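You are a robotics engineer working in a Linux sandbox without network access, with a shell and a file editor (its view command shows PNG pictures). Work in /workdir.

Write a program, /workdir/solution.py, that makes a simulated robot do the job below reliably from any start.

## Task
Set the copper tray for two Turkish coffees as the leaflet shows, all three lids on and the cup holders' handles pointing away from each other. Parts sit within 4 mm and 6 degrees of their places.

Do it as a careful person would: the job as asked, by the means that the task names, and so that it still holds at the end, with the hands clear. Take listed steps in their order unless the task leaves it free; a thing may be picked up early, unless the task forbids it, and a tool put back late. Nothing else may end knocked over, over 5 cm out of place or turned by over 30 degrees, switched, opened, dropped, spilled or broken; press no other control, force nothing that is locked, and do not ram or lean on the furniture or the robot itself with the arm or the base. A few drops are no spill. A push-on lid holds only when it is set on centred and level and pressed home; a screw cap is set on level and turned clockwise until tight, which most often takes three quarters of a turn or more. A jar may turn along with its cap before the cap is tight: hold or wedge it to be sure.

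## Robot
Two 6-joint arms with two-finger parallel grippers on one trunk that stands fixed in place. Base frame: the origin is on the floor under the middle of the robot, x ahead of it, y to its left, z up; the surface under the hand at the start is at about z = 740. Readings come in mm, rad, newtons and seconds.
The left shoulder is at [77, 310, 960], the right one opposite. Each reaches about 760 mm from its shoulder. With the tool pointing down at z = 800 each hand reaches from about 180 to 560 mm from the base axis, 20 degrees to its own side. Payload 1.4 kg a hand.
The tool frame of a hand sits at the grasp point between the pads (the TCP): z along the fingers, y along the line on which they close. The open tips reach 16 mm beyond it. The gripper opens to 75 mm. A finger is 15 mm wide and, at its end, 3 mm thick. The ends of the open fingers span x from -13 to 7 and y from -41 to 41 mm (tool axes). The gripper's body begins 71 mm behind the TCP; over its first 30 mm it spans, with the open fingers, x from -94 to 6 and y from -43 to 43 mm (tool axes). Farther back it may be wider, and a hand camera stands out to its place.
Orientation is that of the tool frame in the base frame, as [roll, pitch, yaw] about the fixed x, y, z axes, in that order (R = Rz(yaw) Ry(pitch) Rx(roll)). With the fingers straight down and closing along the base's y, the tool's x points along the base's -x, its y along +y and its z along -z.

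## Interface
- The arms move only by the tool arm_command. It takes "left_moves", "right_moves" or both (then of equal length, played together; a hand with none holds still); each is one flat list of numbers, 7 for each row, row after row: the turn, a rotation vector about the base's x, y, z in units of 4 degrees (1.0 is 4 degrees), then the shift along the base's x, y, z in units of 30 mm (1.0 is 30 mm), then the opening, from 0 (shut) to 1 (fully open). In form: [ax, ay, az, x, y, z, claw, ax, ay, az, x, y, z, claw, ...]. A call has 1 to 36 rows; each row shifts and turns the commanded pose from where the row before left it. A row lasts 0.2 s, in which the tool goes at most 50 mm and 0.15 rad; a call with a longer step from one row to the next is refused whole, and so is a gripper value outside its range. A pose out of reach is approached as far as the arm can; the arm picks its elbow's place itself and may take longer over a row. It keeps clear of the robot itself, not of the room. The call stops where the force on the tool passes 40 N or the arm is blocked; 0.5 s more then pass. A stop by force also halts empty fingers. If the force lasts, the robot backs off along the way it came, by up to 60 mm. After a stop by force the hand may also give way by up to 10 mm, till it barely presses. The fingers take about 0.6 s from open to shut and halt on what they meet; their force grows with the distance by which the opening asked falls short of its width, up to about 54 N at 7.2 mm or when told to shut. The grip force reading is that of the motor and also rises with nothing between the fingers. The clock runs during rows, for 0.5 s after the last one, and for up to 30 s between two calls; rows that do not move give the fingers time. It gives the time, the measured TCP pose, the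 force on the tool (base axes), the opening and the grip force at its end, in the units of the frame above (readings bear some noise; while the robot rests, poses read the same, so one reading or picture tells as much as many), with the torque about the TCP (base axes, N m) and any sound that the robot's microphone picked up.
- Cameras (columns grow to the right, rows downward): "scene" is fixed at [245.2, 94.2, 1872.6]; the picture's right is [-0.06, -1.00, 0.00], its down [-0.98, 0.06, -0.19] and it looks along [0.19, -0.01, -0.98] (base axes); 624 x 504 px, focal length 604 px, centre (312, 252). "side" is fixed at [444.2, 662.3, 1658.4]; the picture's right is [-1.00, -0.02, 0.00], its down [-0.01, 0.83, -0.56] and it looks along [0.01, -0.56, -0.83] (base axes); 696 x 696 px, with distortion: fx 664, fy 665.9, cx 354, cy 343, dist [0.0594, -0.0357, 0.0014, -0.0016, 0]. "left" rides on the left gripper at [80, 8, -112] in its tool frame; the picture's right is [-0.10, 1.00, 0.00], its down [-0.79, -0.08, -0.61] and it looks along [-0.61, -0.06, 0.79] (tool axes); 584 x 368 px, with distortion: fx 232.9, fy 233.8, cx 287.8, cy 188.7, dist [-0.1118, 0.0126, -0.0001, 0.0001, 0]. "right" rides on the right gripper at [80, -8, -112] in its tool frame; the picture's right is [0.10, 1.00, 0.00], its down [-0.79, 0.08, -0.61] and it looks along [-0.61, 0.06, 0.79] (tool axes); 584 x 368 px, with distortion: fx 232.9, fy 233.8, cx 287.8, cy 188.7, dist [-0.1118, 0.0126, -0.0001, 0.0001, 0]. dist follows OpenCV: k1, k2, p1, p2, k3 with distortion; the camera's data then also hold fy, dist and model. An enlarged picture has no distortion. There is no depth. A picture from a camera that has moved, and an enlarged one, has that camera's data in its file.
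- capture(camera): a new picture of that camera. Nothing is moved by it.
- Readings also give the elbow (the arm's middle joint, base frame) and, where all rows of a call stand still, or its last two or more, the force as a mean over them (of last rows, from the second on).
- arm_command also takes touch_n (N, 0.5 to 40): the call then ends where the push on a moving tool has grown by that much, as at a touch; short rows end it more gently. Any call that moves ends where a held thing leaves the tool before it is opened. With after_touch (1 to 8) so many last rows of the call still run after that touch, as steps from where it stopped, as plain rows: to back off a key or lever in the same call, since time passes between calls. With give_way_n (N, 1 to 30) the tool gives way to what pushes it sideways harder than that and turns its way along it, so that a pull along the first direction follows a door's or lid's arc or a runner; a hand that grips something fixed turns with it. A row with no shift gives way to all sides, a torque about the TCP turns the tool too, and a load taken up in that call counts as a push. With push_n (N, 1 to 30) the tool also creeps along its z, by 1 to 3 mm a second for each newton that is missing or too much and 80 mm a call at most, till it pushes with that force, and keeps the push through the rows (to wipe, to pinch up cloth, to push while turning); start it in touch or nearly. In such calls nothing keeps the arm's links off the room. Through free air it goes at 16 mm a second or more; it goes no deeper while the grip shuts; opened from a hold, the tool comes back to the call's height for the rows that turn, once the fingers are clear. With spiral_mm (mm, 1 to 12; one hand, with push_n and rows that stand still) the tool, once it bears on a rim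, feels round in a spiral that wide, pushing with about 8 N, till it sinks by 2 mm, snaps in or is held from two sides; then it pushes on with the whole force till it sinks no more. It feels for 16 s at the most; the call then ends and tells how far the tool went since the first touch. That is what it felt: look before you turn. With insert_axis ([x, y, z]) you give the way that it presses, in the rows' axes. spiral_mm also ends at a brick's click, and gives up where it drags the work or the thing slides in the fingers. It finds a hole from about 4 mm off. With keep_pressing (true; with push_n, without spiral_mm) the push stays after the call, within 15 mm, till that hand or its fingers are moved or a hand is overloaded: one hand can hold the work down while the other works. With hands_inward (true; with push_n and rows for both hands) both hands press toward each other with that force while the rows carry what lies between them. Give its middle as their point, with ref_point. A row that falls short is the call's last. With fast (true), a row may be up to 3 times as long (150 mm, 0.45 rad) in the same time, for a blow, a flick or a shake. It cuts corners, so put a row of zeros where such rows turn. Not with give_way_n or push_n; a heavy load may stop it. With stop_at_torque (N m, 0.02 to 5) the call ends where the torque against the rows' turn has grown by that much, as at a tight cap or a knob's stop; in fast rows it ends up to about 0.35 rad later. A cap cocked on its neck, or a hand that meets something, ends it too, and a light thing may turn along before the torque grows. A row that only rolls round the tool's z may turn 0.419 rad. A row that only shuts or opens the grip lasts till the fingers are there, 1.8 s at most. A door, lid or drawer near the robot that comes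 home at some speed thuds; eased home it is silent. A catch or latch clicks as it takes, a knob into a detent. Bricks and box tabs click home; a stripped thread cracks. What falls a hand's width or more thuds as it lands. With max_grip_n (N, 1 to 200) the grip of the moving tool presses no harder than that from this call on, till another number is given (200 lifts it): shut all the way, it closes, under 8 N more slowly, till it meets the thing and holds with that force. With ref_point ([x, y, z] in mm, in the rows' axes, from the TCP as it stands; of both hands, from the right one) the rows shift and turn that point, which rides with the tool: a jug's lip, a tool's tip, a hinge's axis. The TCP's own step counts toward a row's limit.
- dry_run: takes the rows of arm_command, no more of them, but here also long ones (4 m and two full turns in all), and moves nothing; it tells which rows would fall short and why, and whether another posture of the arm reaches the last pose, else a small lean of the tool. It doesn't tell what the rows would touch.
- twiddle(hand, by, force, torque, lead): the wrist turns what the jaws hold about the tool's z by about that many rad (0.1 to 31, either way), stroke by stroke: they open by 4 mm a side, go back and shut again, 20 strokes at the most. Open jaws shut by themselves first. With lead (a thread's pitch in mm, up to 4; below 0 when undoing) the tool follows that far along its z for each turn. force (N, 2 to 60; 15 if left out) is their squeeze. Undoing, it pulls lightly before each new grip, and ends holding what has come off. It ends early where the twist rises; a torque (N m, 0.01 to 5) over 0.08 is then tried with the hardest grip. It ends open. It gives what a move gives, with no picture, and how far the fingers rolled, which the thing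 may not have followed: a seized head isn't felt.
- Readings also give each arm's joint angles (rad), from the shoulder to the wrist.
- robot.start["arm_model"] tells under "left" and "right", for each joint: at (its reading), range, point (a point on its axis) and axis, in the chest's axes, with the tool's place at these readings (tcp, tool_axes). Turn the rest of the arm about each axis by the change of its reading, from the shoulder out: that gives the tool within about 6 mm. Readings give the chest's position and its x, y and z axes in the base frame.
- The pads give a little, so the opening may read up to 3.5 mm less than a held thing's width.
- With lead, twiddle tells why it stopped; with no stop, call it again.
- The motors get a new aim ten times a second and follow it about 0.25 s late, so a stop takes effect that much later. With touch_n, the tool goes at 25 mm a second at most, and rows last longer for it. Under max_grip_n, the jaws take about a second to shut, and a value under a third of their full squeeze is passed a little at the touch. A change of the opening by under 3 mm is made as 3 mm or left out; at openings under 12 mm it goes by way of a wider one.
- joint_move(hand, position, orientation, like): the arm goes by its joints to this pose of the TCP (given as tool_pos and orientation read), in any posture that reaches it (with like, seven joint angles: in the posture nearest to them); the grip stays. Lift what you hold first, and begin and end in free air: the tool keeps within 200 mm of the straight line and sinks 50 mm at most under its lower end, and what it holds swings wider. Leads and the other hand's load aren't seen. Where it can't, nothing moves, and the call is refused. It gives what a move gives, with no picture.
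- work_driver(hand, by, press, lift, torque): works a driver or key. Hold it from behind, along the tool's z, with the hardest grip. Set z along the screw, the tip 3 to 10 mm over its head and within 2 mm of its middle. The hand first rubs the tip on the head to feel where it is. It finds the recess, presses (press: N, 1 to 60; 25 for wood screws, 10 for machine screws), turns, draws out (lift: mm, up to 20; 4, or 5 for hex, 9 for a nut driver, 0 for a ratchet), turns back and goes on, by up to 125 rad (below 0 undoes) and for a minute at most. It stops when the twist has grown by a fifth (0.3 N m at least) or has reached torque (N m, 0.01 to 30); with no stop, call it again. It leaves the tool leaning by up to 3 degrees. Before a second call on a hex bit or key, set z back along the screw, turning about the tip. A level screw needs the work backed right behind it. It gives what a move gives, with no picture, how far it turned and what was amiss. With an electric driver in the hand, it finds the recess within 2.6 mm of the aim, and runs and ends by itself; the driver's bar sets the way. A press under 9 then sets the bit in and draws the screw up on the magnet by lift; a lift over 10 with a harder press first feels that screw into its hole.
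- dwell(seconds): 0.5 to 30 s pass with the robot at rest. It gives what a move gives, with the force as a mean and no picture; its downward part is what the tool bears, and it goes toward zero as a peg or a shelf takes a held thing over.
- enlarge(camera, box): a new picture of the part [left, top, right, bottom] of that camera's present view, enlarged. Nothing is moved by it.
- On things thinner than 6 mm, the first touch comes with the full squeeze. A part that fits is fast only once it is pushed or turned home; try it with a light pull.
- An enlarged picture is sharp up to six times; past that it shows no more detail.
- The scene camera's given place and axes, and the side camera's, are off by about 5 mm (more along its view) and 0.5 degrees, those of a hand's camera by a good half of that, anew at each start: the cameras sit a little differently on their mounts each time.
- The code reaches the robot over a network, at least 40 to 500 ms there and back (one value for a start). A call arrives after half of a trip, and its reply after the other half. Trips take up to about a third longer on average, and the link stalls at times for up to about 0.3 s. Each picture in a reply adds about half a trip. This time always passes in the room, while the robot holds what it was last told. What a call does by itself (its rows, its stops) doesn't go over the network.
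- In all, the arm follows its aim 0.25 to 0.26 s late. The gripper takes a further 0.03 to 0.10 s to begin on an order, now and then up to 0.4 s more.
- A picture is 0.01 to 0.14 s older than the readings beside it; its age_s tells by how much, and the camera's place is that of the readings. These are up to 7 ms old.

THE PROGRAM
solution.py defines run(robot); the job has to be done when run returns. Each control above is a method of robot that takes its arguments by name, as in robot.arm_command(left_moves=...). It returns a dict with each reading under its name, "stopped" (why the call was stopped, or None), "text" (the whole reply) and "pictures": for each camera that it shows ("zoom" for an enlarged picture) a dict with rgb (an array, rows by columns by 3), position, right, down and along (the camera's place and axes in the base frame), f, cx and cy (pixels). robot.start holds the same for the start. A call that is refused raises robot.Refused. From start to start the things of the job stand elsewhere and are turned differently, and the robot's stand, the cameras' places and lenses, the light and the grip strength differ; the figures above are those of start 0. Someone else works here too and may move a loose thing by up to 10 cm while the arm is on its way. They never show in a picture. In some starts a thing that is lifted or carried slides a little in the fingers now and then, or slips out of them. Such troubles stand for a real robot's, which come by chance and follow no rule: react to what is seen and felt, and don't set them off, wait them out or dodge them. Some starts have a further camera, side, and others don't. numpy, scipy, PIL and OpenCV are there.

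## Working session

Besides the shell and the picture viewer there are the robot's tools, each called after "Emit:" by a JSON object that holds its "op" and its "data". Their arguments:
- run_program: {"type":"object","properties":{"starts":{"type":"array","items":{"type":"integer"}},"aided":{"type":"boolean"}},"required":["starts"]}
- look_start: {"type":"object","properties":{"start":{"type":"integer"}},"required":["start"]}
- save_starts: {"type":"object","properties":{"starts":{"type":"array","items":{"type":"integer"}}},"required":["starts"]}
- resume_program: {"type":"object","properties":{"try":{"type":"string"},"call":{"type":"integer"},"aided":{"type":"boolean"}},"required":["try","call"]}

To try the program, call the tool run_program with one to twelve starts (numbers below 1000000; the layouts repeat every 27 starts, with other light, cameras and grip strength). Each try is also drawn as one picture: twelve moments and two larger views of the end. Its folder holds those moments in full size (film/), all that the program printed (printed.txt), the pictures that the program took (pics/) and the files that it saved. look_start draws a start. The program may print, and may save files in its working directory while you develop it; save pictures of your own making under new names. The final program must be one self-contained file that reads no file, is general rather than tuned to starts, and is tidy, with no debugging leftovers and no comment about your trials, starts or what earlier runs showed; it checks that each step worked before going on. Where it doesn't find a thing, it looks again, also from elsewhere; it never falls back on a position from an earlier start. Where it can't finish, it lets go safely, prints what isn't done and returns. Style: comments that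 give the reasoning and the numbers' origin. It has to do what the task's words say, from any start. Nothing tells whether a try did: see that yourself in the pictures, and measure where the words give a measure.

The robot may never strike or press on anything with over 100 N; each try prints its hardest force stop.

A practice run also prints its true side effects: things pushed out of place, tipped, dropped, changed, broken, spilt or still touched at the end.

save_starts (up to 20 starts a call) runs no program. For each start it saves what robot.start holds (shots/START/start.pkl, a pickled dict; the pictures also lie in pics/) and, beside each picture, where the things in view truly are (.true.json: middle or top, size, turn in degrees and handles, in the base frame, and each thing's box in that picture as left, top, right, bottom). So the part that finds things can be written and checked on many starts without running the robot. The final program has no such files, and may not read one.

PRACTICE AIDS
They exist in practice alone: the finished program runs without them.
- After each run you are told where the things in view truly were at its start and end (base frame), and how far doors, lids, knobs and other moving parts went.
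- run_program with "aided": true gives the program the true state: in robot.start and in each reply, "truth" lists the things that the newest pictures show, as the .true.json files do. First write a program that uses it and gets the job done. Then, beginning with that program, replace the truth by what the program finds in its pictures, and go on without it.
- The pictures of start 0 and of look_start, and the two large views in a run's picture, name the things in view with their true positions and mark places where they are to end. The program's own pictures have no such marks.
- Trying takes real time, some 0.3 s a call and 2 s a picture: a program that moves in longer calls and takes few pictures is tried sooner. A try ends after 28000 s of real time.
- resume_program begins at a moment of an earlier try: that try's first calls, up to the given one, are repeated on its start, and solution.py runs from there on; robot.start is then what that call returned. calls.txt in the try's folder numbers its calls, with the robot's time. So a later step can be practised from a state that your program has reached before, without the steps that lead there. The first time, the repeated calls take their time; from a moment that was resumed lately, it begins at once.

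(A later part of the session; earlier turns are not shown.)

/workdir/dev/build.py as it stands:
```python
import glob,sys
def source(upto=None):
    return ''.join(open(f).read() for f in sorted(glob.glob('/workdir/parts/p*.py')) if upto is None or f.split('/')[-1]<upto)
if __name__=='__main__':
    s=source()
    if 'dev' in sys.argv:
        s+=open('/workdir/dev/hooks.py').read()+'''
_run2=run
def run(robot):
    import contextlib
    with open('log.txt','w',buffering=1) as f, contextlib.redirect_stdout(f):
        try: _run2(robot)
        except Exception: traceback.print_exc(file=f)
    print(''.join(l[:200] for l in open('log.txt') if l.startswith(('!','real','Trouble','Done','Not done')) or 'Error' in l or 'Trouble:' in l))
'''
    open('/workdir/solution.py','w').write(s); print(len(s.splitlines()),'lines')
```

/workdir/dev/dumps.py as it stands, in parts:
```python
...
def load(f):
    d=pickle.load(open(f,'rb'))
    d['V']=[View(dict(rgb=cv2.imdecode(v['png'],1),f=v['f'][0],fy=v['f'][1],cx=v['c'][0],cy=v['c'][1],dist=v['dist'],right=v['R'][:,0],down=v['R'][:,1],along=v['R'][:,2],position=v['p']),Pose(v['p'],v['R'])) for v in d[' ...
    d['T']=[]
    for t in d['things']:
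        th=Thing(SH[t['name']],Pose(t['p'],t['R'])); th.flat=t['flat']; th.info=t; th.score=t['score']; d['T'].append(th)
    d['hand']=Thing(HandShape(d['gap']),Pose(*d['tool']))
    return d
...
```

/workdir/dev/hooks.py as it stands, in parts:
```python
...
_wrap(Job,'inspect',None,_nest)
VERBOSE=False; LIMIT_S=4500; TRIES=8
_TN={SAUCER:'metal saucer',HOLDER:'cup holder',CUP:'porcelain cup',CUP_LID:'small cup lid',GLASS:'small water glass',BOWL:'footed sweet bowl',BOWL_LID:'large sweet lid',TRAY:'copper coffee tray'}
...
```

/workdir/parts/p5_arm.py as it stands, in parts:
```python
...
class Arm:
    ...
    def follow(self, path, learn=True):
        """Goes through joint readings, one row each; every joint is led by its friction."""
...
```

```bash
cd /workdir; cp solution.py final_v1.py; python dev/build.py dev; sed -i 's/^VERBOSE=False; LIMIT_S=4500; TRIES=8/VERBOSE=False; LIMIT_S=5500; TRIES=12/' dev/hooks.py; python dev/build.py dev; cat dev/lg.sh; cat dev/sh.py
```

```text
2227 lines
2227 lines
#!/bin/bash
# lg.sh RUN from_pattern n
grep -v "^      =\|^   sits\|TOP" /workdir/runs/$1/log.txt | sed 's/^SURVEY \(c[0-9]*\) .*\(MISSING.*\)/SURVEY \1 \2/; s/ eye \[[^|]*| / /; s/| tray:[0-9./]* /| /' | awk -v p="$2" '$0~p{f=1} f' | head -${3:-60} | cut -c1-${4:-170}
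import sys,glob,cv2,numpy as np
d=sorted(glob.glob(f'/workdir/runs/{sys.argv[1]}*'))[-1]; half='h' in sys.argv
ns=[a for a in sys.argv[2:] if a!='h']
ims=[cv2.imread(f'{d}/dbg/{int(n):03d}.jpg') for n in ns]
for n,i in zip(ns,ims): cv2.putText(i,n,(4,18),0,.6,(255,0,255),2)
if half:
    ims=[i[:,:584] for i in ims]; ims+=[0*ims[0]]*(len(ims)%2); ims=[np.hstack(ims[k:k+2]) for k in range(0,len(ims),2)]
cv2.imwrite('/workdir/pics/a.png',np.vstack(ims))
```

Emit:
{"op": "run_program", "data": {"starts": [207,208,94,95,96,97], "aided": true}}

```text
start 207: the program ran to its end; ended at 454 s after 406 calls; force stops 6, the hardest at 40 N; side effects: none; picture: runs/045_start207/film.png
truly, at the start (base frame, mm): copper coffee tray middle [479.0, 62.0, 747.0], turned -164.0 degrees; metal saucer middle [457.0, 310.0, 756.0], turned -90.0 degrees; cup holder middle [354.0, 430.0, 761.0], turned -93.0 degrees; porcelain cup middle [559.0, 309.0, 770.0], turned 82.0 degrees; small cup lid middle [566.0, 391.0, 770.0], turned 114.0 degrees; small water glass middle [653.0, 376.0, 784.0], turned -1.0 degrees; metal saucer middle [430.0, -153.0, 756.0], turned -86.0 degrees; cup holder middle [433.0, -299.0, 769.0], turned -23.0 degrees; porcelain cup middle [550.0, -170.0, 770.0], turned -90.0 degrees; small cup lid middle [567.0, -317.0, 770.0], turned -42.0 degrees; small water glass middle [686.0, -293.0, 784.0], turned 87.0 degrees; footed sweet bowl middle [642.0, 265.0, 770.0], turned 19.0 degrees; large sweet lid middle [640.0, -192.0, 776.0], turned -78.0 degrees; cup board middle [545.0, 355.0, 744.0], turned -90.0 degrees; sweets board middle [545.0, -225.0, 744.0], turned -90.0 degrees
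truly, at the end (base frame, mm): copper coffee tray middle [479.0, 62.0, 747.0], turned -164.0 degrees; metal saucer middle [457.0, 310.0, 756.0], turned -90.0 degrees; cup holder middle [354.0, 430.0, 761.0], turned -93.0 degrees; porcelain cup middle [559.0, 309.0, 770.0], turned 82.0 degrees; small cup lid middle [566.0, 391.0, 770.0], turned 114.0 degrees; small water glass middle [575.0, 28.0, 780.0], turned -49.0 degrees; metal saucer middle [430.0, -153.0, 756.0], turned -86.0 degrees; cup holder middle [433.0, -299.0, 769.0], turned -23.0 degrees; porcelain cup middle [550.0, -170.0, 770.0], turned -90.0 degrees; small cup lid middle [567.0, -317.0, 770.0], turned -42.0 degrees; small water glass middle [662.0, -282.0, 784.0], turned 47.0 degrees; footed sweet bowl middle [488.0, 27.0, 766.0], turned -47.0 degrees; large sweet lid middle [488.0, 26.0, 810.0], turned -127.0 degrees
Trouble: the bowl lid or a thing near it is not where it was
Trouble: the glass or a thing near it is not where it was
Trouble: the right arm was stopped: stopped in row 2 (right hand): the force on the tool passed its limit at 40 N (the readings are from after the stop); the commanded pose is now the measured one
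Trouble: the right arm does not follow
Trouble: the right arm was stopped: stopped in row 3 (right hand): the force on the tool passed its limit at 40 N (the readings are from after the stop); the commanded pose is now the measured one
Trouble: the right arm was stopped: stopped in row 4 (right hand): the force on the tool passed its limit at 40 N (the readings are from after the stop); the commanded pose is now the measured one
Trouble: the glass or a thing near it is not where it was
Trouble: the glass or a thing near it is not where it was
Trouble: the glass or a thing near it is not where it was
Trouble: the right arm was stopped: stopped in row 1 (right hand): the force on the tool passed its limit at 40 N (the readings are from after the stop); the commanded pose is now the measured one
Trouble: the right arm was stopped: stopped in row 7 (right hand): the force on the tool passed its limit at 40 N (the readings are from after the stop); the commanded pose is now the measured one
Trouble: the right arm was stopped: stopped in row 8 (right hand): the force on the tool passed its limit at 40 N (the readings are from after the stop); the commanded pose is now the measured one
Not done: glass, saucer, saucer, holder, holder, cup, cup, cup lid, cup lid
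real time 578.120032787323

start 208: the program ran to its end; ended at 1075 s after 847 calls; force stops 0; side effects: none; picture: runs/045_start208/film.png
truly, at the start (base frame, mm): copper coffee tray middle [477.0, 77.0, 747.0], turned -8.0 degrees; metal saucer middle [404.0, 313.0, 756.0], turned 13.0 degrees; cup holder middle [393.0, 524.0, 761.0], turned -154.0 degrees; porcelain cup middle [508.0, 284.0, 770.0], turned 32.0 degrees; small cup lid middle [549.0, 433.0, 770.0], turned -1.0 degrees; small water glass middle [679.0, 412.0, 784.0], turned 92.0 degrees; metal saucer middle [452.0, -159.0, 756.0], turned 159.0 degrees; cup holder middle [399.0, -286.0, 769.0], turned -172.0 degrees; porcelain cup middle [564.0, -149.0, 770.0], turned -68.0 degrees; small cup lid middle [562.0, -346.0, 768.0], turned -5.0 degrees; small water glass middle [680.0, -323.0, 784.0], turned -179.0 degrees; footed sweet bowl middle [634.0, 273.0, 770.0], turned 163.0 degrees; large sweet lid middle [643.0, -175.0, 776.0], turned -90.0 degrees; cup board middle [545.0, 355.0, 744.0], turned -90.0 degrees
truly, at the end (base frame, mm): copper coffee tray middle [477.0, 77.0, 747.0], turned -8.0 degrees; metal saucer middle [385.0, 52.0, 752.0], turned 73.0 degrees; cup holder middle [376.0, 54.0, 769.0], turned 172.0 degrees; porcelain cup middle [386.0, 52.0, 784.0], turned -136.0 degrees; small cup lid middle [385.0, 52.0, 823.0], turned -45.0 degrees; small water glass middle [566.0, 122.0, 780.0], turned 13.0 degrees; metal saucer middle [560.0, 27.0, 752.0], turned -174.0 degrees; cup holder middle [568.0, 26.0, 769.0], turned -11.0 degrees; porcelain cup middle [557.0, 28.0, 784.0], turned 19.0 degrees; small cup lid middle [557.0, 28.0, 823.0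], turned 132.0 degrees; small water glass middle [405.0, 147.0, 780.0], turned -167.0 degrees; footed sweet bowl middle [483.0, 113.0, 766.0], turned 155.0 degrees; large sweet lid middle [483.0, 113.0, 810.0], turned -53.0 degrees
Trouble: the glass or a thing near it is not where it was
Trouble: the glass or a thing near it is not where it was
Trouble: the right arm was stopped: stopped in row 6 (right hand): the held thing left the tool; the commanded pose is now the measured one
Trouble: the cup lid has swung too far in the fingers
Trouble: the cup lid or a thing near it is not where it was
Done: the tray is set.
real time 1580.0412690639496

start 94: the program ran to its end; ended at 823 s after 625 calls; force stops 0; side effects: none; picture: runs/045_start94/film.png
truly, at the start (base frame, mm): copper coffee tray middle [442.0, -49.0, 747.0], turned 180.0 degrees; metal saucer middle [438.0, 149.0, 756.0], turned 75.0 degrees; cup holder middle [413.0, 352.0, 769.0], turned -90.0 degrees; porcelain cup middle [554.0, 214.0, 770.0], turned -33.0 degrees; small cup lid middle [545.0, 300.0, 770.0], turned -93.0 degrees; small water glass middle [615.0, 347.0, 784.0], turned 68.0 degrees; metal saucer middle [405.0, -249.0, 756.0], turned 37.0 degrees; cup holder middle [317.0, -429.0, 761.0], turned -107.0 degrees; porcelain cup middle [642.0, -160.0, 762.0], turned -162.0 degrees; small cup lid middle [524.0, -390.0, 770.0], turned -91.0 degrees; small water glass middle [612.0, -420.0, 784.0], turned 19.0 degrees; footed sweet bowl middle [632.0, 190.0, 770.0], turned -93.0 degrees; large sweet lid middle [655.0, -312.0, 776.0], turned 67.0 degrees; sweets board middle [520.0, -335.0, 744.0], turned -91.0 degrees; cup board middle [537.0, 246.0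, 744.0], turned -93.0 degrees; teal t-shirt middle [666.0, 511.0, 771.0], its own corners (two of the hem, then the upper outer ends) [[700.0, 483.0, 742.0], [642.0, 494.0, 741.0], [580.0, 479.0, 741.0], [714.0, 548.0, 741.0]], the middle of its top edge [609.0, 526.0, 762.0], 20% lying open
truly, at the end (base frame, mm): copper coffee tray middle [442.0, -49.0, 747.0], turned 180.0 degrees; metal saucer middle [355.0, -10.0, 752.0], turned -7.0 degrees; cup holder middle [346.0, -10.0, 769.0], turned -179.0 degrees; porcelain cup middle [355.0, -10.0, 784.0], turned 146.0 degrees; small cup lid middle [354.0, -10.0, 823.0], turned 37.0 degrees; small water glass middle [361.0, -108.0, 780.0], turned -66.0 degrees; metal saucer middle [531.0, -11.0, 752.0], turned 43.0 degrees; cup holder middle [539.0, -11.0, 769.0], turned -1.0 degrees; porcelain cup middle [529.0, -11.0, 784.0], turned -162.0 degrees; small cup lid middle [529.0, -12.0, 823.0], turned -32.0 degrees; small water glass middle [524.0, -106.0, 780.0], turned 19.0 degrees; footed sweet bowl middle [443.0, -85.0, 766.0], turned 158.0 degrees; large sweet lid middle [443.0, -84.0, 810.0], turned 47.0 degrees
Done: the tray is set.
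real time 1220.947036743164

start 95: the program ran to its end; ended at 1593 s after 1172 calls; force stops 0; side effects: none; picture: runs/045_start95/film.png
truly, at the start (base frame, mm): copper coffee tray middle [453.0, 120.0, 747.0], turned -177.0 degrees; metal saucer middle [457.0, 310.0, 756.0], turned -90.0 degrees; cup holder middle [382.0, 442.0, 763.0], turned -126.0 degrees; porcelain cup middle [560.0, 343.0, 770.0], turned -176.0 degrees; small cup lid middle [509.0, 455.0, 770.0], turned 3.0 degrees; small water glass middle [670.0, 455.0, 784.0], turned -38.0 degrees; metal saucer middle [418.0, -209.0, 756.0], turned 17.0 degrees; cup holder middle [423.0, -332.0, 769.0], turned -143.0 degrees; porcelain cup middle [526.0, -80.0, 762.0], turned -117.0 degrees; small cup lid middle [558.0, -322.0, 770.0], turned -10.0 degrees; small water glass middle [571.0, -216.0, 784.0], turned 171.0 degrees; footed sweet bowl middle [675.0, 368.0, 770.0], turned -99.0 degrees; large sweet lid middle [656.0, -92.0, 772.0], turned 171.0 degrees; sweets board middle [545.0, -225.0, 744.0], turned -90.0 degrees; cup board middle [545.0, 355.0, 744.0], turned -90.0 degrees; teal t-shirt middle [666.0, 611.0, 771.0], its own corners (two of the hem, then the upper outer ends) [[700.0, 583.0, 742.0], [642.0, 594.0, 741.0], [580.0, 579.0, 741.0], [714.0, 648.0, 741.0]], the middle of its top edge [609.0, 626.0, 762.0], 20% lying open
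truly, at the end (base frame, mm): copper coffee tray middle [453.0, 120.0, 747.0], turned -177.0 degrees; metal saucer middle [539.0, 164.0, 752.0], turned -136.0 degrees; cup holder middle [548.0, 164.0, 769.0], turned 4.0 degrees; porcelain cup middle [538.0, 164.0, 784.0], turned -147.0 degrees; small cup lid middle [539.0, 165.0, 823.0], turned 167.0 degrees; small water glass middle [539.0, 68.0, 780.0], turned -119.0 degrees; metal saucer middle [363.0, 154.0, 752.0], turned 99.0 degrees; cup holder middle [354.0, 152.0, 769.0], turned -177.0 degrees; porcelain cup middle [362.0, 152.0, 784.0], turned -120.0 degrees; small cup lid middle [362.0, 152.0, 823.0], turned -62.0 degrees; small water glass middle [376.0, 58.0, 780.0], turned 104.0 degrees; footed sweet bowl middle [457.0, 84.0, 766.0], turned 140.0 degrees; large sweet lid middle [457.0, 83.0, 810.0], turned 125.0 degrees
Trouble: the saucer or a thing near it is not where it was
Trouble: the saucer or a thing near it is not where it was
Trouble: the left arm was stopped: stopped in row 9 (left hand): the held thing left the tool; the commanded pose is now the measured one
Done: the tray is set.
real time 2173.508221387863

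start 96: the program ran to its end; ended at 1040 s after 797 calls; force stops 0; side effects: none; picture: runs/045_start96/film.png
truly, at the start (base frame, mm): copper coffee tray middle [522.0, 17.0, 747.0], turned -91.0 degrees; metal saucer middle [430.0, 309.0, 756.0], turned 19.0 degrees; cup holder middle [467.0, 473.0, 761.0], turned -34.0 degrees; porcelain cup middle [542.0, 241.0, 770.0], turned -90.0 degrees; small cup lid middle [545.0, 311.0, 770.0], turned -10.0 degrees; small water glass middle [624.0, 339.0, 784.0], turned -166.0 degrees; metal saucer middle [397.0, -233.0, 755.0], turned 171.0 degrees; cup holder middle [430.0, -347.0, 769.0], turned -118.0 degrees; porcelain cup middle [548.0, -243.0, 770.0], turned -24.0 degrees; small cup lid middle [546.0, -359.0, 770.0], turned 73.0 degrees; small water glass middle [711.0, -445.0, 760.0], turned -158.0 degrees; footed sweet bowl middle [635.0, 246.0, 770.0], turned -90.0 degrees; large sweet lid middle [641.0, -198.0, 776.0], turned 43.0 degrees; cup board middle [537.0, 296.0, 744.0], turned -90.0 degrees; sweets board middle [545.0, -275.0, 744.0], turned -90.0 degrees
truly, at the end (base frame, mm): copper coffee tray middle [523.0, 18.0, 747.0], turned -91.0 degrees; metal saucer middle [488.0, 108.0, 752.0], turned 28.0 degrees; cup holder middle [489.0, 116.0, 769.0], turned 89.0 degrees; porcelain cup middle [488.0, 107.0, 784.0], turned 68.0 degrees; small cup lid middle [488.0, 107.0, 823.0], turned -11.0 degrees; small water glass middle [584.0, 99.0, 780.0], turned 87.0 degrees; metal saucer middle [483.0, -68.0, 752.0], turned -138.0 degrees; cup holder middle [483.0, -77.0, 769.0], turned -93.0 degrees; porcelain cup middle [483.0, -68.0, 784.0], turned -57.0 degrees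; small cup lid middle [483.0, -68.0, 823.0], turned 116.0 degrees; small water glass middle [580.0, -65.0, 780.0], turned -89.0 degrees; footed sweet bowl middle [558.0, 19.0, 766.0], turned -175.0 degrees; large sweet lid middle [559.0, 18.0, 810.0], turned 44.0 degrees
Trouble: the cup or a thing near it is not where it was
Done: the tray is set.
real time 1481.3501889705658

start 97: the program ran to its end; ended at 1478 s after 898 calls; force stops 0; side effects: none; picture: runs/045_start97/film.png
truly, at the start (base frame, mm): copper coffee tray middle [505.0, 65.0, 747.0], turned -90.0 degrees; metal saucer middle [440.0, 324.0, 756.0], turned -93.0 degrees; cup holder middle [422.0, 437.0, 769.0], turned -115.0 degrees; porcelain cup middle [533.0, 309.0, 770.0], turned -93.0 degrees; small cup lid middle [539.0, 418.0, 770.0], turned -93.0 degrees; small water glass middle [637.0, 448.0, 784.0], turned -118.0 degrees; metal saucer middle [457.0, -180.0, 756.0], turned -90.0 degrees; cup holder middle [314.0, -143.0, 761.0], turned 147.0 degrees; porcelain cup middle [550.0, -170.0, 770.0], turned -90.0 degrees; small cup lid middle [512.0, -328.0, 770.0], turned -117.0 degrees; small water glass middle [661.0, -304.0, 784.0], turned 19.0 degrees; footed sweet bowl middle [616.0, 362.0, 770.0], turned -81.0 degrees; large sweet lid middle [679.0, -199.0, 776.0], turned -155.0 degrees; sweets board middle [545.0, -225.0, 744.0], turned -90.0 degrees; cup board middle [531.0, 364.0, 744.0], turned -93.0 degrees
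truly, at the end (base frame, mm): copper coffee tray middle [505.0, 65.0, 747.0], turned -90.0 degrees; metal saucer middle [467.0, 154.0, 752.0], turned -84.0 degrees; cup holder middle [468.0, 163.0, 769.0], turned 90.0 degrees; porcelain cup middle [468.0, 153.0, 784.0], turned 127.0 degrees; small cup lid middle [467.0, 153.0, 823.0], turned 38.0 degrees; small water glass middle [564.0, 146.0, 780.0], turned 154.0 degrees; metal saucer middle [468.0, -24.0, 752.0], turned -82.0 degrees; cup holder middle [467.0, -33.0, 769.0], turned -88.0 degrees; porcelain cup middle [467.0, -23.0, 784.0], turned 145.0 degrees; small cup lid middle [466.0, -23.0, 823.0], turned 94.0 degrees; small water glass middle [564.0, -16.0, 780.0], turned 31.0 degrees; footed sweet bowl middle [540.0, 64.0, 766.0], turned -124.0 degrees; large sweet lid middle [540.0, 65.0, 810.0], turned 128.0 degrees
Trouble: the left arm was stopped: stopped in row 10 (left hand): the held thing left the tool; the commanded pose is now the measured one
Done: the tray is set.
real time 1928.1167645454407
```

```bash
cd /workdir; dev/lg.sh 045_start207 'CHOOSE.*glass' 90 230
```

```text
CHOOSE c174 t280 glass [ 688.8 -303.3  784.1] right cost 1.3 lean 37 glass+ None
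   L29 c177 glass[-3.2  6.3  0.1][15.8  8.3  0.2] | glass:0.67/156 cup:0.73/27
   L30 c180 glass[-0.2 -0.  -0.2][ 0.3 -1.1  0. ] | glass:0.10/156 cup:0.04/34
   L31 c180 glass[-0.8  6.1  1.9][ 0.4 -0.9  0. ] | glass:0.10/146 cup:0.03/25
Trouble: the glass or a thing near it is not where it was
Trouble: the right arm was stopped: stopped in row 2 (right hand): the force on the tool passed its limit at 40 N (the readings are from after the stop); the commanded pose is now the measured one
   fingers 57.6 gap 56.9
SURVEY c207 MISSING []
CHOOSE c207 t325 glass [ 688.3 -302.8  784.1] right cost 1.5 lean 36 glass+ None
   L32 c210 glass[-4.2  6.9  0.6][15.8  8.5  0.2] | cup:0.66/105 cup lid:0.84/62 glass:0.68/156
Trouble: the right arm does not follow
   fingers 57.6 gap 57.3
Trouble: the right arm was stopped: stopped in row 3 (right hand): the force on the tool passed its limit at 40 N (the readings are from after the stop); the commanded pose is now the measured one
   fingers 57.6 gap 57.3
SURVEY c237 MISSING []
CHOOSE c237 t358 glass [ 679.9 -299.9  782.7] right cost 1.4 lean 37 glass+ None
   L33 c240  | bowl lid:0.79/102 cup:0.71/98 saucer:0.65/132 bowl:0.63/89
   L34 c243  | bowl lid:0.79/100 cup:0.72/24 saucer:0.70/42 bowl:0.69/78
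CHOOSE c243 t368 glass [ 679.9 -299.9  782.7] right cost 1.4 lean 37 glass+ None
   L35 c246 glass[-1.   0.4  1.2][6.7 4.6 0. ] | glass:0.66/156
   L36 c249 glass[ 1.3 -0.9  1.5][ 0.2 -0.1  0. ] | cup lid:0.36/11 glass:0.69/157
   L37 c252 glass[1.  0.2 0.3][ 0.2 -0.8  0. ] | cup lid:0.12/60 glass:0.22/78
   L38 c252 glass[2.6 0.5 1.8][-0.  -0.7  0. ] | cup lid:0.22/77 glass:0.70/54
Trouble: the right arm was stopped: stopped in row 4 (right hand): the force on the tool passed its limit at 40 N (the readings are from after the stop); the commanded pose is now the measured one
   fingers 57.6 gap 56.9
SURVEY c277 MISSING []
CHOOSE c277 t402 glass [650.5 369.7 784.3] left cost 1.5 lean 38 glass- None
   L39 c280  | bowl lid:0.74/123 cup:0.62/100 bowl:0.72/88 saucer:0.56/132
   L40 c283  | bowl lid:0.76/118 bowl:0.73/92
CHOOSE c283 t411 glass [650.5 369.7 784.3] left cost 1.5 lean 38 glass- None
   L41 c286 glass[1.7 2.5 0. ][-0.   0.  -0.1] | cup:0.77/29 glass:0.75/156
   L42 c289 glass[-0.3 -0.7 -0. ][-0. -0. -0.] | cup:0.70/34 glass:0.71/156 cup lid:0.63/21
   L43 c292 glass[-0.2 -0.8 -0. ][ 0. -0.  0.] | cup:0.78/35 glass:0.67/152 cup lid:0.70/27
   trim [-0.8 -1.1 -0.7] -> [ 1.3 -1.1 -2.4] 4
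   trim [-2.1  0.  -1.7] -> [ 0.6  0.1 -1.4] 3
   fingers 0 gap 43.9
   L44 c304 glass[-0.1  0.1  0.3][-0.6 -0.4 -0. ] | cup:0.69/33 cup lid:0.55/10 glass:0.72/125
   L45 c307 glass[ 0.1  0.  -0. ][ 0.2  0.  -0.1] | bowl lid:0.84/127 cup:0.56/108 bowl:0.72/58 glass:0.70/124
   L46 c310 glass[ 0. -0. -0.][ 0.   0.1 -0. ] | bowl lid:0.82/111 cup:0.40/103 bowl:0.74/77 glass:0.68/124
   L47 c313 glass[ 0.1  0.  -0. ][ 0.2 -0.2 -0. ] | bowl lid:0.79/108 cup:0.39/101 bowl:0.75/80 glass:0.67/124
   fingers 57.6 gap 57.8
   L48 c317 glass[ 0.5  0.7 -0.4][-0.2 -0.6 -0. ] | bowl lid:0.82/122 cup:0.50/108 glass:0.64/156 bowl:0.69/57
   L49 c320 glass[-0.6  0.5 -0. ][-0. -0. -0.] | bowl lid:0.83/114 cup:0.64/108 glass:0.66/156 bowl:0.65/27
PUT c320 glass ok [ 0.3 -0.9  0. ] tilt 0.0 score 0.66 yaw 0.0
CHOOSE c320 t464 glass [ 680.7 -301.9  782.8] right cost 1.4 lean 38 glass+ None
   L50 c325 glass[-3.7  2.2 -2.9][10.8  5.9  0.1] | glass:0.67/156
   L51 c328 glass[ 1.1 -0.7  0.4][ 1.7 -0.5  0. ] | glass:0.23/156
   L52 c328 glass[ 3.  -0.5  4.9][ 0.1 -0.9  0. ] | cup:0.30/11 glass:0.66/156
   L53 c331 glass[0.5 0.8 0.1][-0.4 -0.7 -0. ] | cup lid:0.16/11 glass:0.12/153
   L54 c331 glass[ 1.2 -3.3  2.8][-0.6  1.5 -0. ] | cup lid:0.11/30 glass:0.17/123
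Trouble: the glass or a thing near it is not where it was
   fingers 57.6 gap 56.9
SURVEY c357 MISSING []
CHOOSE c357 t509 glass [ 681.8 -304.   784.1] right cost 1.3 lean 39 glass+ None
   L55 c360 glass[-4.4  6.8 -2.6][15.   8.1  0.3] | cup:0.78/34 glass:0.66/156
   L56 c363 glass[ 0.4 -0.5  0.9][ 0.   1.8 -0. ] | cup:0.16/17 glass:0.07/156
   L57 c363 glass[ 4.3 -3.4  6. ][-0.7 -1.   0. ] | cup:0.14/33 glass:0.10/144
Trouble: the glass or a thing near it is not where it was
   fingers 57.6 gap 56.9
SURVEY c389 MISSING []
CHOOSE c389 t551 glass [ 681.9 -306.   784.1] right cost 1.5 lean 36 glass+ None
   L58 c392 glass[-0.8  3.4  1. ][ 9.6 -0.7  1.9] | cup:0.71/105 cup lid:0.84/40 glass:0.22/156
SEEK glass False 0.22->0.67 [-11.3   7.7  -2.9] [6.2 9.6 0. ]
   L59 c392 glass[0.9 0.5 0.1][ 0.1 -0.1  0. ] | cup:0.71/105 cup lid:0.84/40 glass:0.67/156
   L60 c395 glass[ 1.3 -1.5 -0.2][ 1.5  1.2 -0. ] | cup:0.06/109 cup lid:0.04/45 glass:0.09/156
   L61 c395 glass[-1.   2.4  2.5][ 1.   0.8 -0. ] | cup:0.10/109 cup lid:0.05/49 glass:0.06/157
Trouble: the glass or a thing near it is not where it was
Trouble: the right arm was stopped: stopped in row 1 (right hand): the force on the tool passed its limit at 40 N (the readings are from after the stop); the commanded pose is now the measured one
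   fingers 57.6 gap 57.5
Trouble: the right arm was stopped: stopped in row 7 (right hand): the force on the tool passed its limit at 40 N (the readings are from after the stop); the commanded pose is now the measured one
   fingers 57.6 gap 57.5
Trouble: the right arm was stopped: stopped in row 8 (right hand): the force on the tool passed its limit at 40 N (the readings are from after the stop); the commanded pose is now the measured one
   fingers 57.6 gap 57.5
Not done: glass, saucer, saucer, holder, holder, cup, cup, cup lid, cup lid
real time 578.120032787323
```

View /workdir/runs/045_start207/film.png

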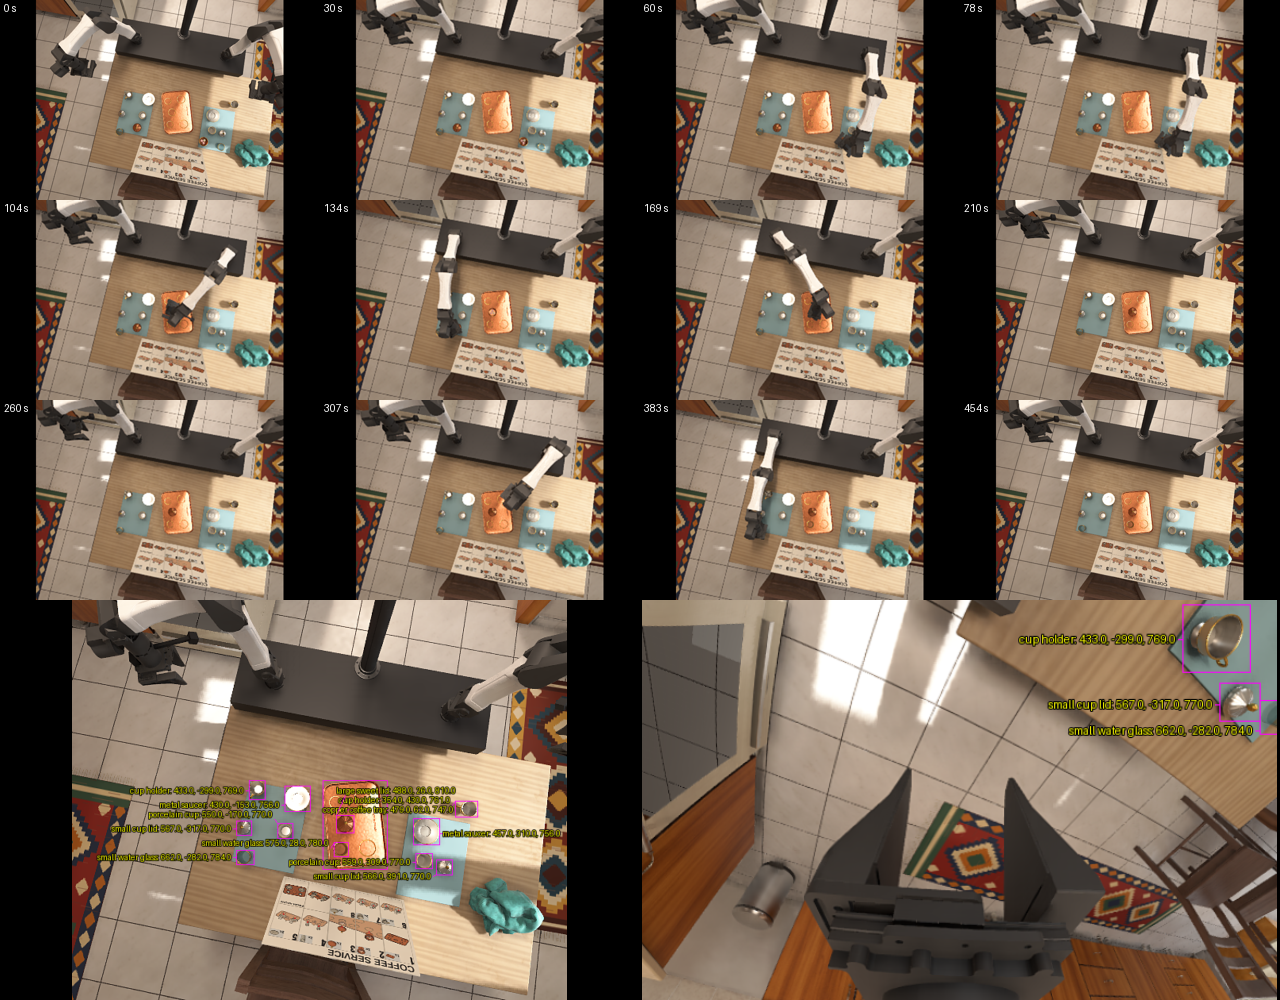

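```bash
cd /workdir; cat parts/p3*
```

```text
# ------------------------------------------------------------------ the arms' geometry
# Link lengths and ranges are those of robot.start["arm_model"].  The third of the seven
# joint readings is always zero and is left out.  side is +1 for the left arm, -1 for the right.

LOW = np.array([-2.583, -1.536, 0.035, -1.536, 0.035, -2.059])
HIGH = np.array([3.019, 2.059, 3.054, 1.536, 3.107, 2.059])
DOWN = np.diag([-1.0, 1.0, -1.0])                 # the tool's axes with the fingers straight down
FLANGE = np.array([-44.0, 0.0, -166.3])           # from the last wrist joint to the TCP
UPPER_ARM, FOREARM, WRIST = 264.0, np.array([245.0, 0.0, 60.0]), 74.0


def lean(azimuth, tilt):
    """Tool axes with the fingers tilted from straight down toward the azimuth."""
    return about_z(azimuth) @ turn([0, -tilt, 0]) @ DOWN


def shoulder(side):
    return np.array([60.0, 300.0 * side, 960.0])


def chain(q, side):
    """The tool's pose, and a point on each joint's axis with the axis's direction."""
    R = about_z(-side * q[0])
    points = [shoulder(side), shoulder(side) + 20 * R[:, 0]]
    axes = [-side * UP] + [R[:, 1]] * 3
    for angle, link in ((q[1], UPPER_ARM * UP), (q[2] - math.pi / 2, FOREARM), (q[3] - math.pi / 2, -WRIST * UP)):
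        R = R @ turn([0, angle, 0])
        points.append(points[-1] + R @ link)
    axes.append(side * R[:, 0])
    R = R @ turn([side * (q[4] - math.pi / 2), 0, 0]) @ about_z(side * q[5])
    return (Pose(points[-1] + R @ FLANGE, R @ DOWN),
            np.array(points + points[-1:]), np.array(axes + [side * R[:, 2]]))


def joints_for(p, R, side, offsets=np.zeros(6)):
    """Joint readings for tool poses (any leading dimensions), and their slack: how far the
    nearest joint is from its stop, in rad; below zero where the pose is out of reach."""
    F = R @ DOWN
    d = p - F @ FLANGE - shoulder(side)
    bearing = np.arctan2(d[..., 1], d[..., 0])
    c, s = np.cos(bearing)[..., None], np.sin(bearing)[..., None]
    ahead, across = c * F[..., 0, :] + s * F[..., 1, :], c * F[..., 1, :] - s * F[..., 0, :]
    pitch = np.arctan2(ahead[..., 2], F[..., 2, 2])
    x = np.hypot(d[..., 0], d[..., 1]) - 20 + WRIST * np.sin(pitch)
    z = d[..., 2] + WRIST * np.cos(pitch)
    fore = np.linalg.norm(FOREARM)
    cosine = (x * x + z * z - UPPER_ARM ** 2 - fore ** 2) / (2 * UPPER_ARM * fore)
    bend = np.arccos(np.clip(cosine, -1, 1))
    q1 = np.arctan2(x, z) - np.arctan2(fore * np.sin(bend), UPPER_ARM + fore * np.cos(bend))
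    q2 = bend + math.atan2(FOREARM[2], FOREARM[0])
    q = np.stack([-side * bearing, q1, q2, pitch + math.pi - q1 - q2,
                  math.pi / 2 - side * np.arcsin(np.clip(across[..., 2], -1, 1)),
                  side * np.arctan2(across[..., 0], across[..., 1])], axis=-1) - offsets
    # The stretched elbow counts as a stop, too: 0.3 rad before it the wrist has 6 mm to go.
    stretch = np.where(cosine > 1, 1 - cosine, bend) - max(offsets[2], 0) - 0.3
    return q, np.minimum(np.minimum(q - LOW, HIGH - q).min(axis=-1), stretch)
```

```bash
cd /workdir; python dev/sh.py 045_start207 29 30 36 37; sed -n 174,185p runs/045_start207/calls.txt; ls runs/045_start207 runs/045_start207/film; ls runs/045_start207/pics | head; grep -n "^SURVEY" runs/045_start207/log.txt | head -3 | cut -c1-900; grep "L2[6-9] \|L3[0-8] " runs/045_start207/log.txt | cut -c1-80
```

```text
174 210.1 s enlarge
175 216.5 s arm_command
176 216.5 s capture
177 216.7 s enlarge
178 219.4 s arm_command
179 219.4 s capture
180 219.5 s enlarge
181 220.0 s capture
182 220.1 s enlarge
183 222.0 s arm_command
184 223.1 s arm_command
185 225.2 s arm_command
runs/045_start207:
calls.txt
dbg
dump
film
film.png
follow.pkl
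log.txt
pics
printed.txt
solution.py
table.pkl

runs/045_start207/film:
00_0s.png
01_30s.png
02_60s.png
03_78s.png
04_104s.png
05_134s.png
06_169s.png
07_210s.png
08_260s.png
09_307s.png
10_383s.png
11_454s.png
000_left.json
000_left.png
000_right.json
000_right.png
000_scene.json
000_scene.png
000_side.json
000_side.png
007_zoom.json
007_zoom.png
1:SURVEY c25 t67 tray [479.2  57.6 740. ] -164 glass[689, -303, 784] 0.73/0.73 T19; bowl lid[638, -193, 776] 0.88/0.78; cup[549, -171, 771] 0.88/0.93; cup lid[565, -318, 767] 0.74/0.76; holder[425, -295, 770] 0.75/0.67; saucer[430, -154, 756] 0.91/0.90; cup[557, 303, 771] 0.69/0.79; glass[650, 370, 784] 0.75/0.64; cup lid[564, 385, 771] 0.73/0.85; bowl[641, 262, 767] 0.69/0.65 T6; saucer[456, 304, 756] 0.83/0.82; holder[355, 432, 764] 0.57/0.55 T3 MISSING []
47:SURVEY c122 t196 tray [479.2  57.8 740. ] -164 glass[689, -303, 784] 0.73/0.73 T19; bowl lid[638, -193, 776] 0.85/0.74; cup[549, -171, 771] 0.88/0.93; cup lid[565, -318, 767] 0.75/0.76; holder[425, -295, 770] 0.75/0.68; saucer[429, -155, 752] 0.91/0.90; cup[557, 303, 771] 0.71/0.79; glass[651, 370, 784] 0.75/0.65; cup lid[564, 385, 771] 0.77/0.90; bowl[489, 25, 766] 0.84/0.85; saucer[456, 304, 756] 0.83/0.81; holder[355, 432, 762] 0.60/0.53 MISSING []
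88:SURVEY c207 t324 tray [479.1  57.8 740. ] -164 bowl lid[487, 23, 811] 0.89/0.79; cup[548, -171, 771] 0.88/0.93; cup lid[565, -318, 767] 0.75/0.78; holder[425, -295, 770] 0.74/0.67; saucer[429, -155, 752] 0.91/0.90; cup[557, 303, 771] 0.71/0.79; glass[651, 370, 784] 0.75/0.65; cup lid[564, 385, 771] 0.76/0.89; bowl[488, 23, 766] 0.73/0.44; saucer[456, 304, 756] 0.83/0.81; holder[355, 432, 762] 0.60/0.53; glass[688, -303, 784] 0.73/0.73 T19 MISSING []
   L26 c161 eye [-0.   0.  -0.6] [-0.1 -0.  -0.1] | bowl[-1.3 -0.5 -0. ][ 0. -0.
   L27 c165 eye [ 0.4 -0.5 -1.4] [-0.1  0.  -0. ] | bowl lid[-0.8  0.1 -0.4][ 0.
   L28 c168 eye [ 0.2  0.  -0.7] [-0.1  0.1 -0.1] | bowl lid[-0.8  0.1 -0. ][ 0.
   L29 c177 eye [0.3 0.7 2.1] [ 0.1  0.1 -0.2] | glass[-3.2  6.3  0.1][15.8  8.3
   L30 c180 eye [-1.2  0.1  0.3] [0.  0.1 0.1] | glass[-0.2 -0.  -0.2][ 0.3 -1.1
   L31 c180 eye [-0.6 -4.6 -0.8] [-0.1  0.  -0.1] | glass[-0.8  6.1  1.9][ 0.4 -
   L32 c210 eye [0.6 1.  1.6] [-0.   0.2 -0.2] | glass[-4.2  6.9  0.6][15.8  8.5
   L33 c240 eye [ 0.1  0.6 -0.3] [-0.7 -0.3 -0. ] |  | tray:0.69/197 bowl lid:0.
   L34 c243 eye [-0.8  0.5  1.6] [ 0.3 -0.1  0.4] |  | tray:0.69/252 bowl lid:0.
   L35 c246 eye [ 0.5 -0.1 -0.5] [ 0.  -0.1  0. ] | glass[-1.   0.4  1.2][6.7 4.
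   L36 c249 eye [-4.6 -2.1 -3.8] [-0.1  0.2  0. ] | glass[ 1.3 -0.9  1.5][ 0.2 -
   L37 c252 eye [-1.4  0.2 -0.7] [-0.   0.  -0.1] | glass[1.  0.2 0.3][ 0.2 -0.8
   L38 c252 eye [-4.9 -0.5 -4.8] [ 0.1 -0.3 -0.1] | glass[2.6 0.5 1.8][-0.  -0.7
```

View /workdir/pics/a.png

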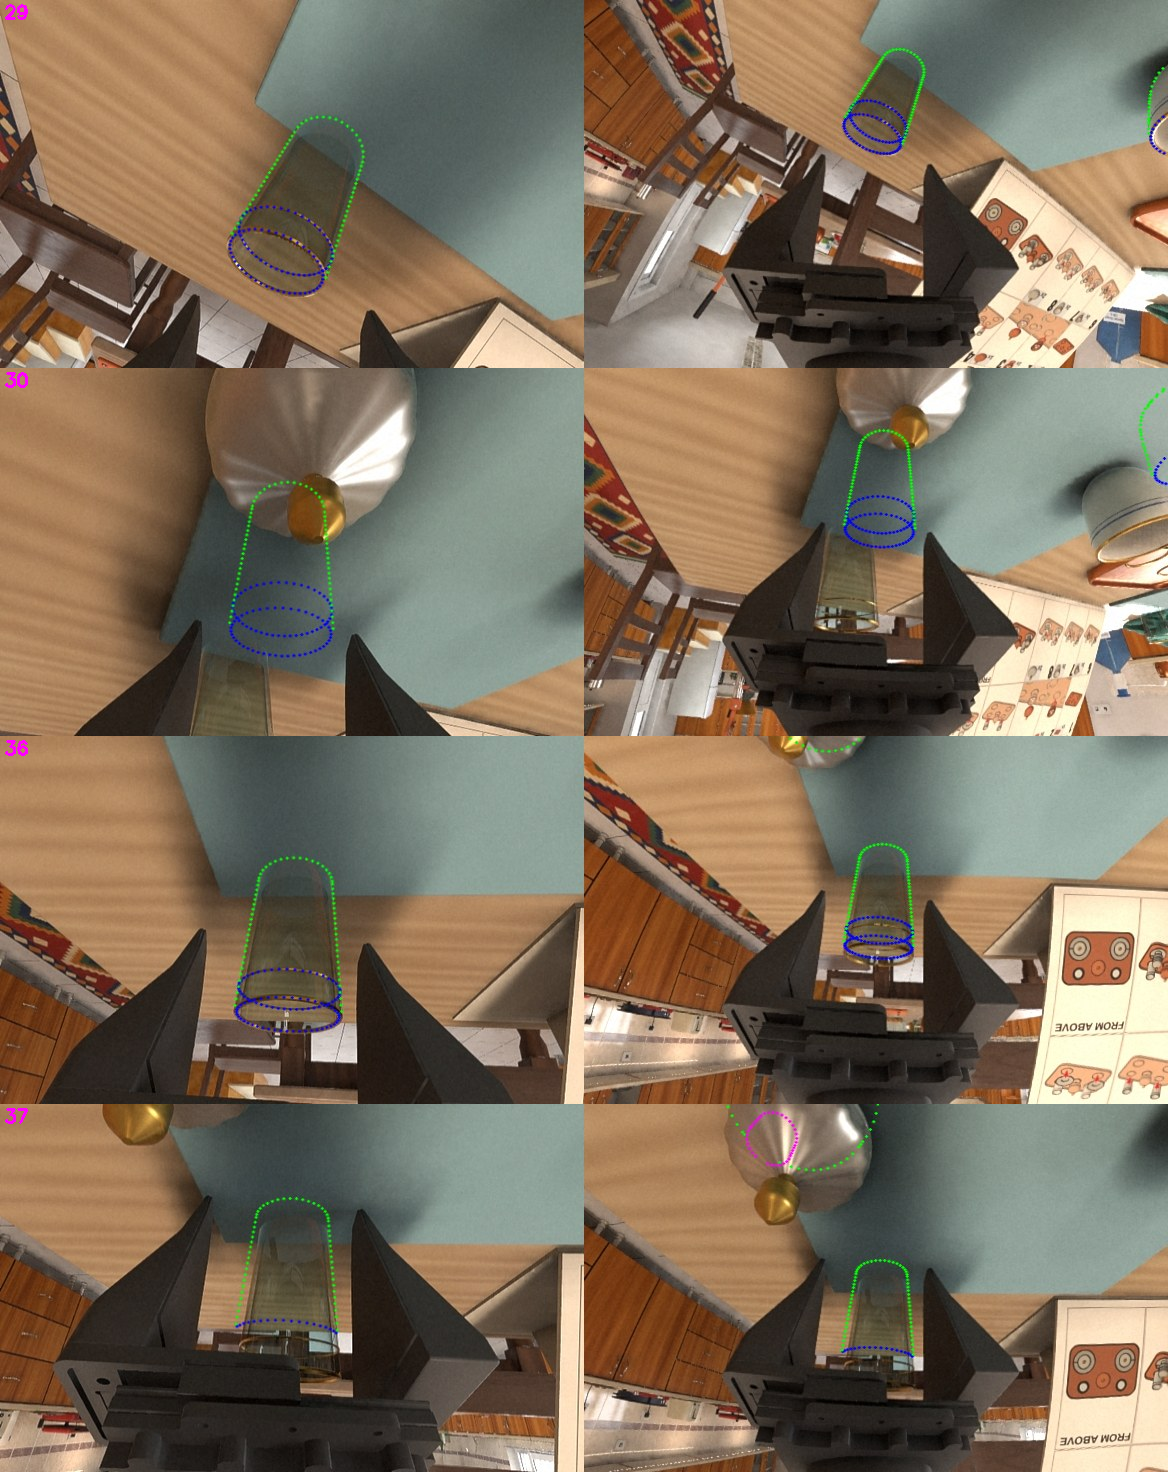

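```bash
cd /workdir; python - <<'E'
import pickle,numpy as np
np.set_printoptions(precision=3,suppress=True,linewidth=170)
F=pickle.load(open('runs/045_start207/follow.pkl','rb'))
for f in F:
    if f['side']<0 and (165<f['c']<256 or 320<f['c']<340): print(f['c'],f['kind'],'want',f['path'][-1] if 'path' in f else '','got',f['q'],'sag',f['sag'])
E
ls runs/045_start207/pics | grep -E "^(17[6-9]|18[0-2])"; python - <<'E'
import json,glob,numpy as np
for f in sorted(glob.glob('/workdir/runs/045_start207/pics/*_right.json')):
    n=int(f.split('/')[-1][:3])
    j=json.load(open(f))
    if 170<n<256: print(n,j['position'],j['along'],j.get('age_s'))
E
```

```text
166 follow want [0.771 0.845 1.019 0.901 2.03  1.023] got [0.77  0.84  1.031 0.894 2.029 1.02 ] sag [-0.001 -0.003 -0.003  0.     0.002  0.   ]
169 follow want [-1.25   0.184  1.512  1.391  1.582  0.019] got [-1.251  0.177  1.507  1.395  1.582  0.018] sag [-0.001 -0.001 -0.008  0.003  0.002  0.001]
175 follow want [ 0.094  0.961  1.001  0.474  1.699 -0.312] got [ 0.095  0.959  1.008  0.462  1.703 -0.313] sag [-0.     0.001 -0.006  0.002  0.002  0.002]
178 follow want [-0.011  1.39   0.221  0.961  1.407 -0.252] got [-0.011  1.308  0.361  0.877  1.414 -0.251] sag [-0.001  0.002 -0.008  0.006  0.001  0.002]
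185 follow want [-0.016  1.23   0.555  0.936  1.415 -0.257] got [-0.018  1.238  0.54   0.965  1.415 -0.253] sag [-0.     0.03  -0.03   0.03  -0.002  0.002]
186 follow want [-1.25   0.175  1.538  1.367  1.582  0.016] got [-1.237  0.191  1.476  1.417  1.588  0.028] sag [-0.     0.03  -0.03   0.03  -0.002  0.002]
208 follow want [ 0.015  0.93   1.057  0.485  1.382 -0.744] got [ 0.013  0.951  1.047  0.498  1.38  -0.747] sag [-0.005  0.024 -0.008  0.012 -0.004 -0.002]
215 follow want [-0.115  1.219  0.522  0.872  1.031 -0.735] got [-0.118  1.235  0.496  0.93   1.042 -0.726] sag [-0.004  0.017 -0.005  0.008 -0.003 -0.001]
216 follow want [-1.253  0.176  1.536  1.367  1.58   0.013] got [-1.257  0.213  1.457  1.444  1.591  0.018] sag [-0.004  0.017 -0.005  0.008 -0.003 -0.001]
238 follow want [0.734 0.402 1.479 1.198 1.581 0.094] got [0.732 0.408 1.5   1.175 1.563 0.096] sag [-0.003  0.004  0.023 -0.019 -0.007 -0.003]
241 follow want [ 0.534  0.52   1.447  0.913  1.338 -0.785] got [ 0.531  0.529  1.461  0.903  1.336 -0.787] sag [-0.002  0.002  0.015 -0.011 -0.001 -0.004]
244 follow want [0.083 1.003 0.904 0.567 1.831 0.237] got [0.08  0.999 0.919 0.551 1.827 0.233] sag [-0.001 -0.001  0.01  -0.007  0.    -0.003]
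247 follow want [0.027 1.218 0.567 0.767 1.696 0.255] got [0.028 1.219 0.607 0.763 1.701 0.253] sag [ 0.     0.     0.005 -0.002  0.002 -0.001]
250 follow want [0.025 1.41  0.237 0.899 1.691 0.256] got [0.023 1.418 0.329 0.905 1.688 0.26 ] sag [-0.    -0.    -0.009 -0.001 -0.    -0.001]
255 follow want [0.029 1.211 0.593 0.823 1.684 0.268] got [0.029 1.191 0.559 0.817 1.683 0.264] sag [ 0.    -0.003 -0.03  -0.003  0.001 -0.002]
323 follow want [ 0.089  0.966  0.965  0.51   1.763 -0.021] got [ 0.087  0.972  0.961  0.495  1.768 -0.026] sag [-0.004  0.005 -0.008 -0.008  0.002 -0.006]
326 follow want [0.011 1.232 0.534 0.775 1.559 0.024] got [0.007 1.224 0.564 0.754 1.558 0.022] sag [-0.004  0.002 -0.006 -0.003  0.    -0.005]
329 follow want [0.007 1.378 0.289 0.848 1.56  0.023] got [0.005 1.309 0.487 0.76  1.562 0.021] sag [-0.002  0.005 -0.017  0.005  0.001 -0.004]
335 follow want [0.007 1.19  0.608 0.797 1.561 0.021] got [0.004 1.212 0.679 0.833 1.559 0.018] sag [-0.002  0.029 -0.03   0.03   0.    -0.003]
336 follow want [-1.224  0.121  1.609  1.34   1.568  0.048] got [-1.289  0.18   1.658  1.341  1.573 -0.018] sag [-0.002  0.029 -0.03   0.03   0.    -0.003]
177_right.json
177_right.png
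178_zoom.json
178_zoom.png
180_right.json
180_right.png
181_zoom.json
181_zoom.png
171 [359.1, 70.8, 904.5] [0.9243, -0.1945, -0.3284] 0.023
177 [359.4, 68.6, 904.1] [0.9253, -0.197, -0.3241] 0.022
180 [359.9, 69.1, 896.1] [0.9253, -0.1974, -0.3238] 0.024
184 [358.8, 68.5, 897.7] [0.9231, -0.2007, -0.3281] 0.032
189 [353.9, 70.2, 916.1] [0.9248, -0.2012, -0.3229] 0.041
192 [346.9, 70.8, 939.6] [0.9244, -0.2013, -0.3239] 0.035
201 [540.9, -307.5, 905.3] [0.9402, 0.2281, -0.253] 0.047
204 [561.3, -335.3, 886.4] [0.898, 0.3198, -0.3024] 0.037
206 [559.3, -335.4, 883.5] [0.8943, 0.3199, -0.3129] 0.052
237 [562.5, -372.0, 900.1] [0.732, 0.6084, -0.3066] 0.025
```

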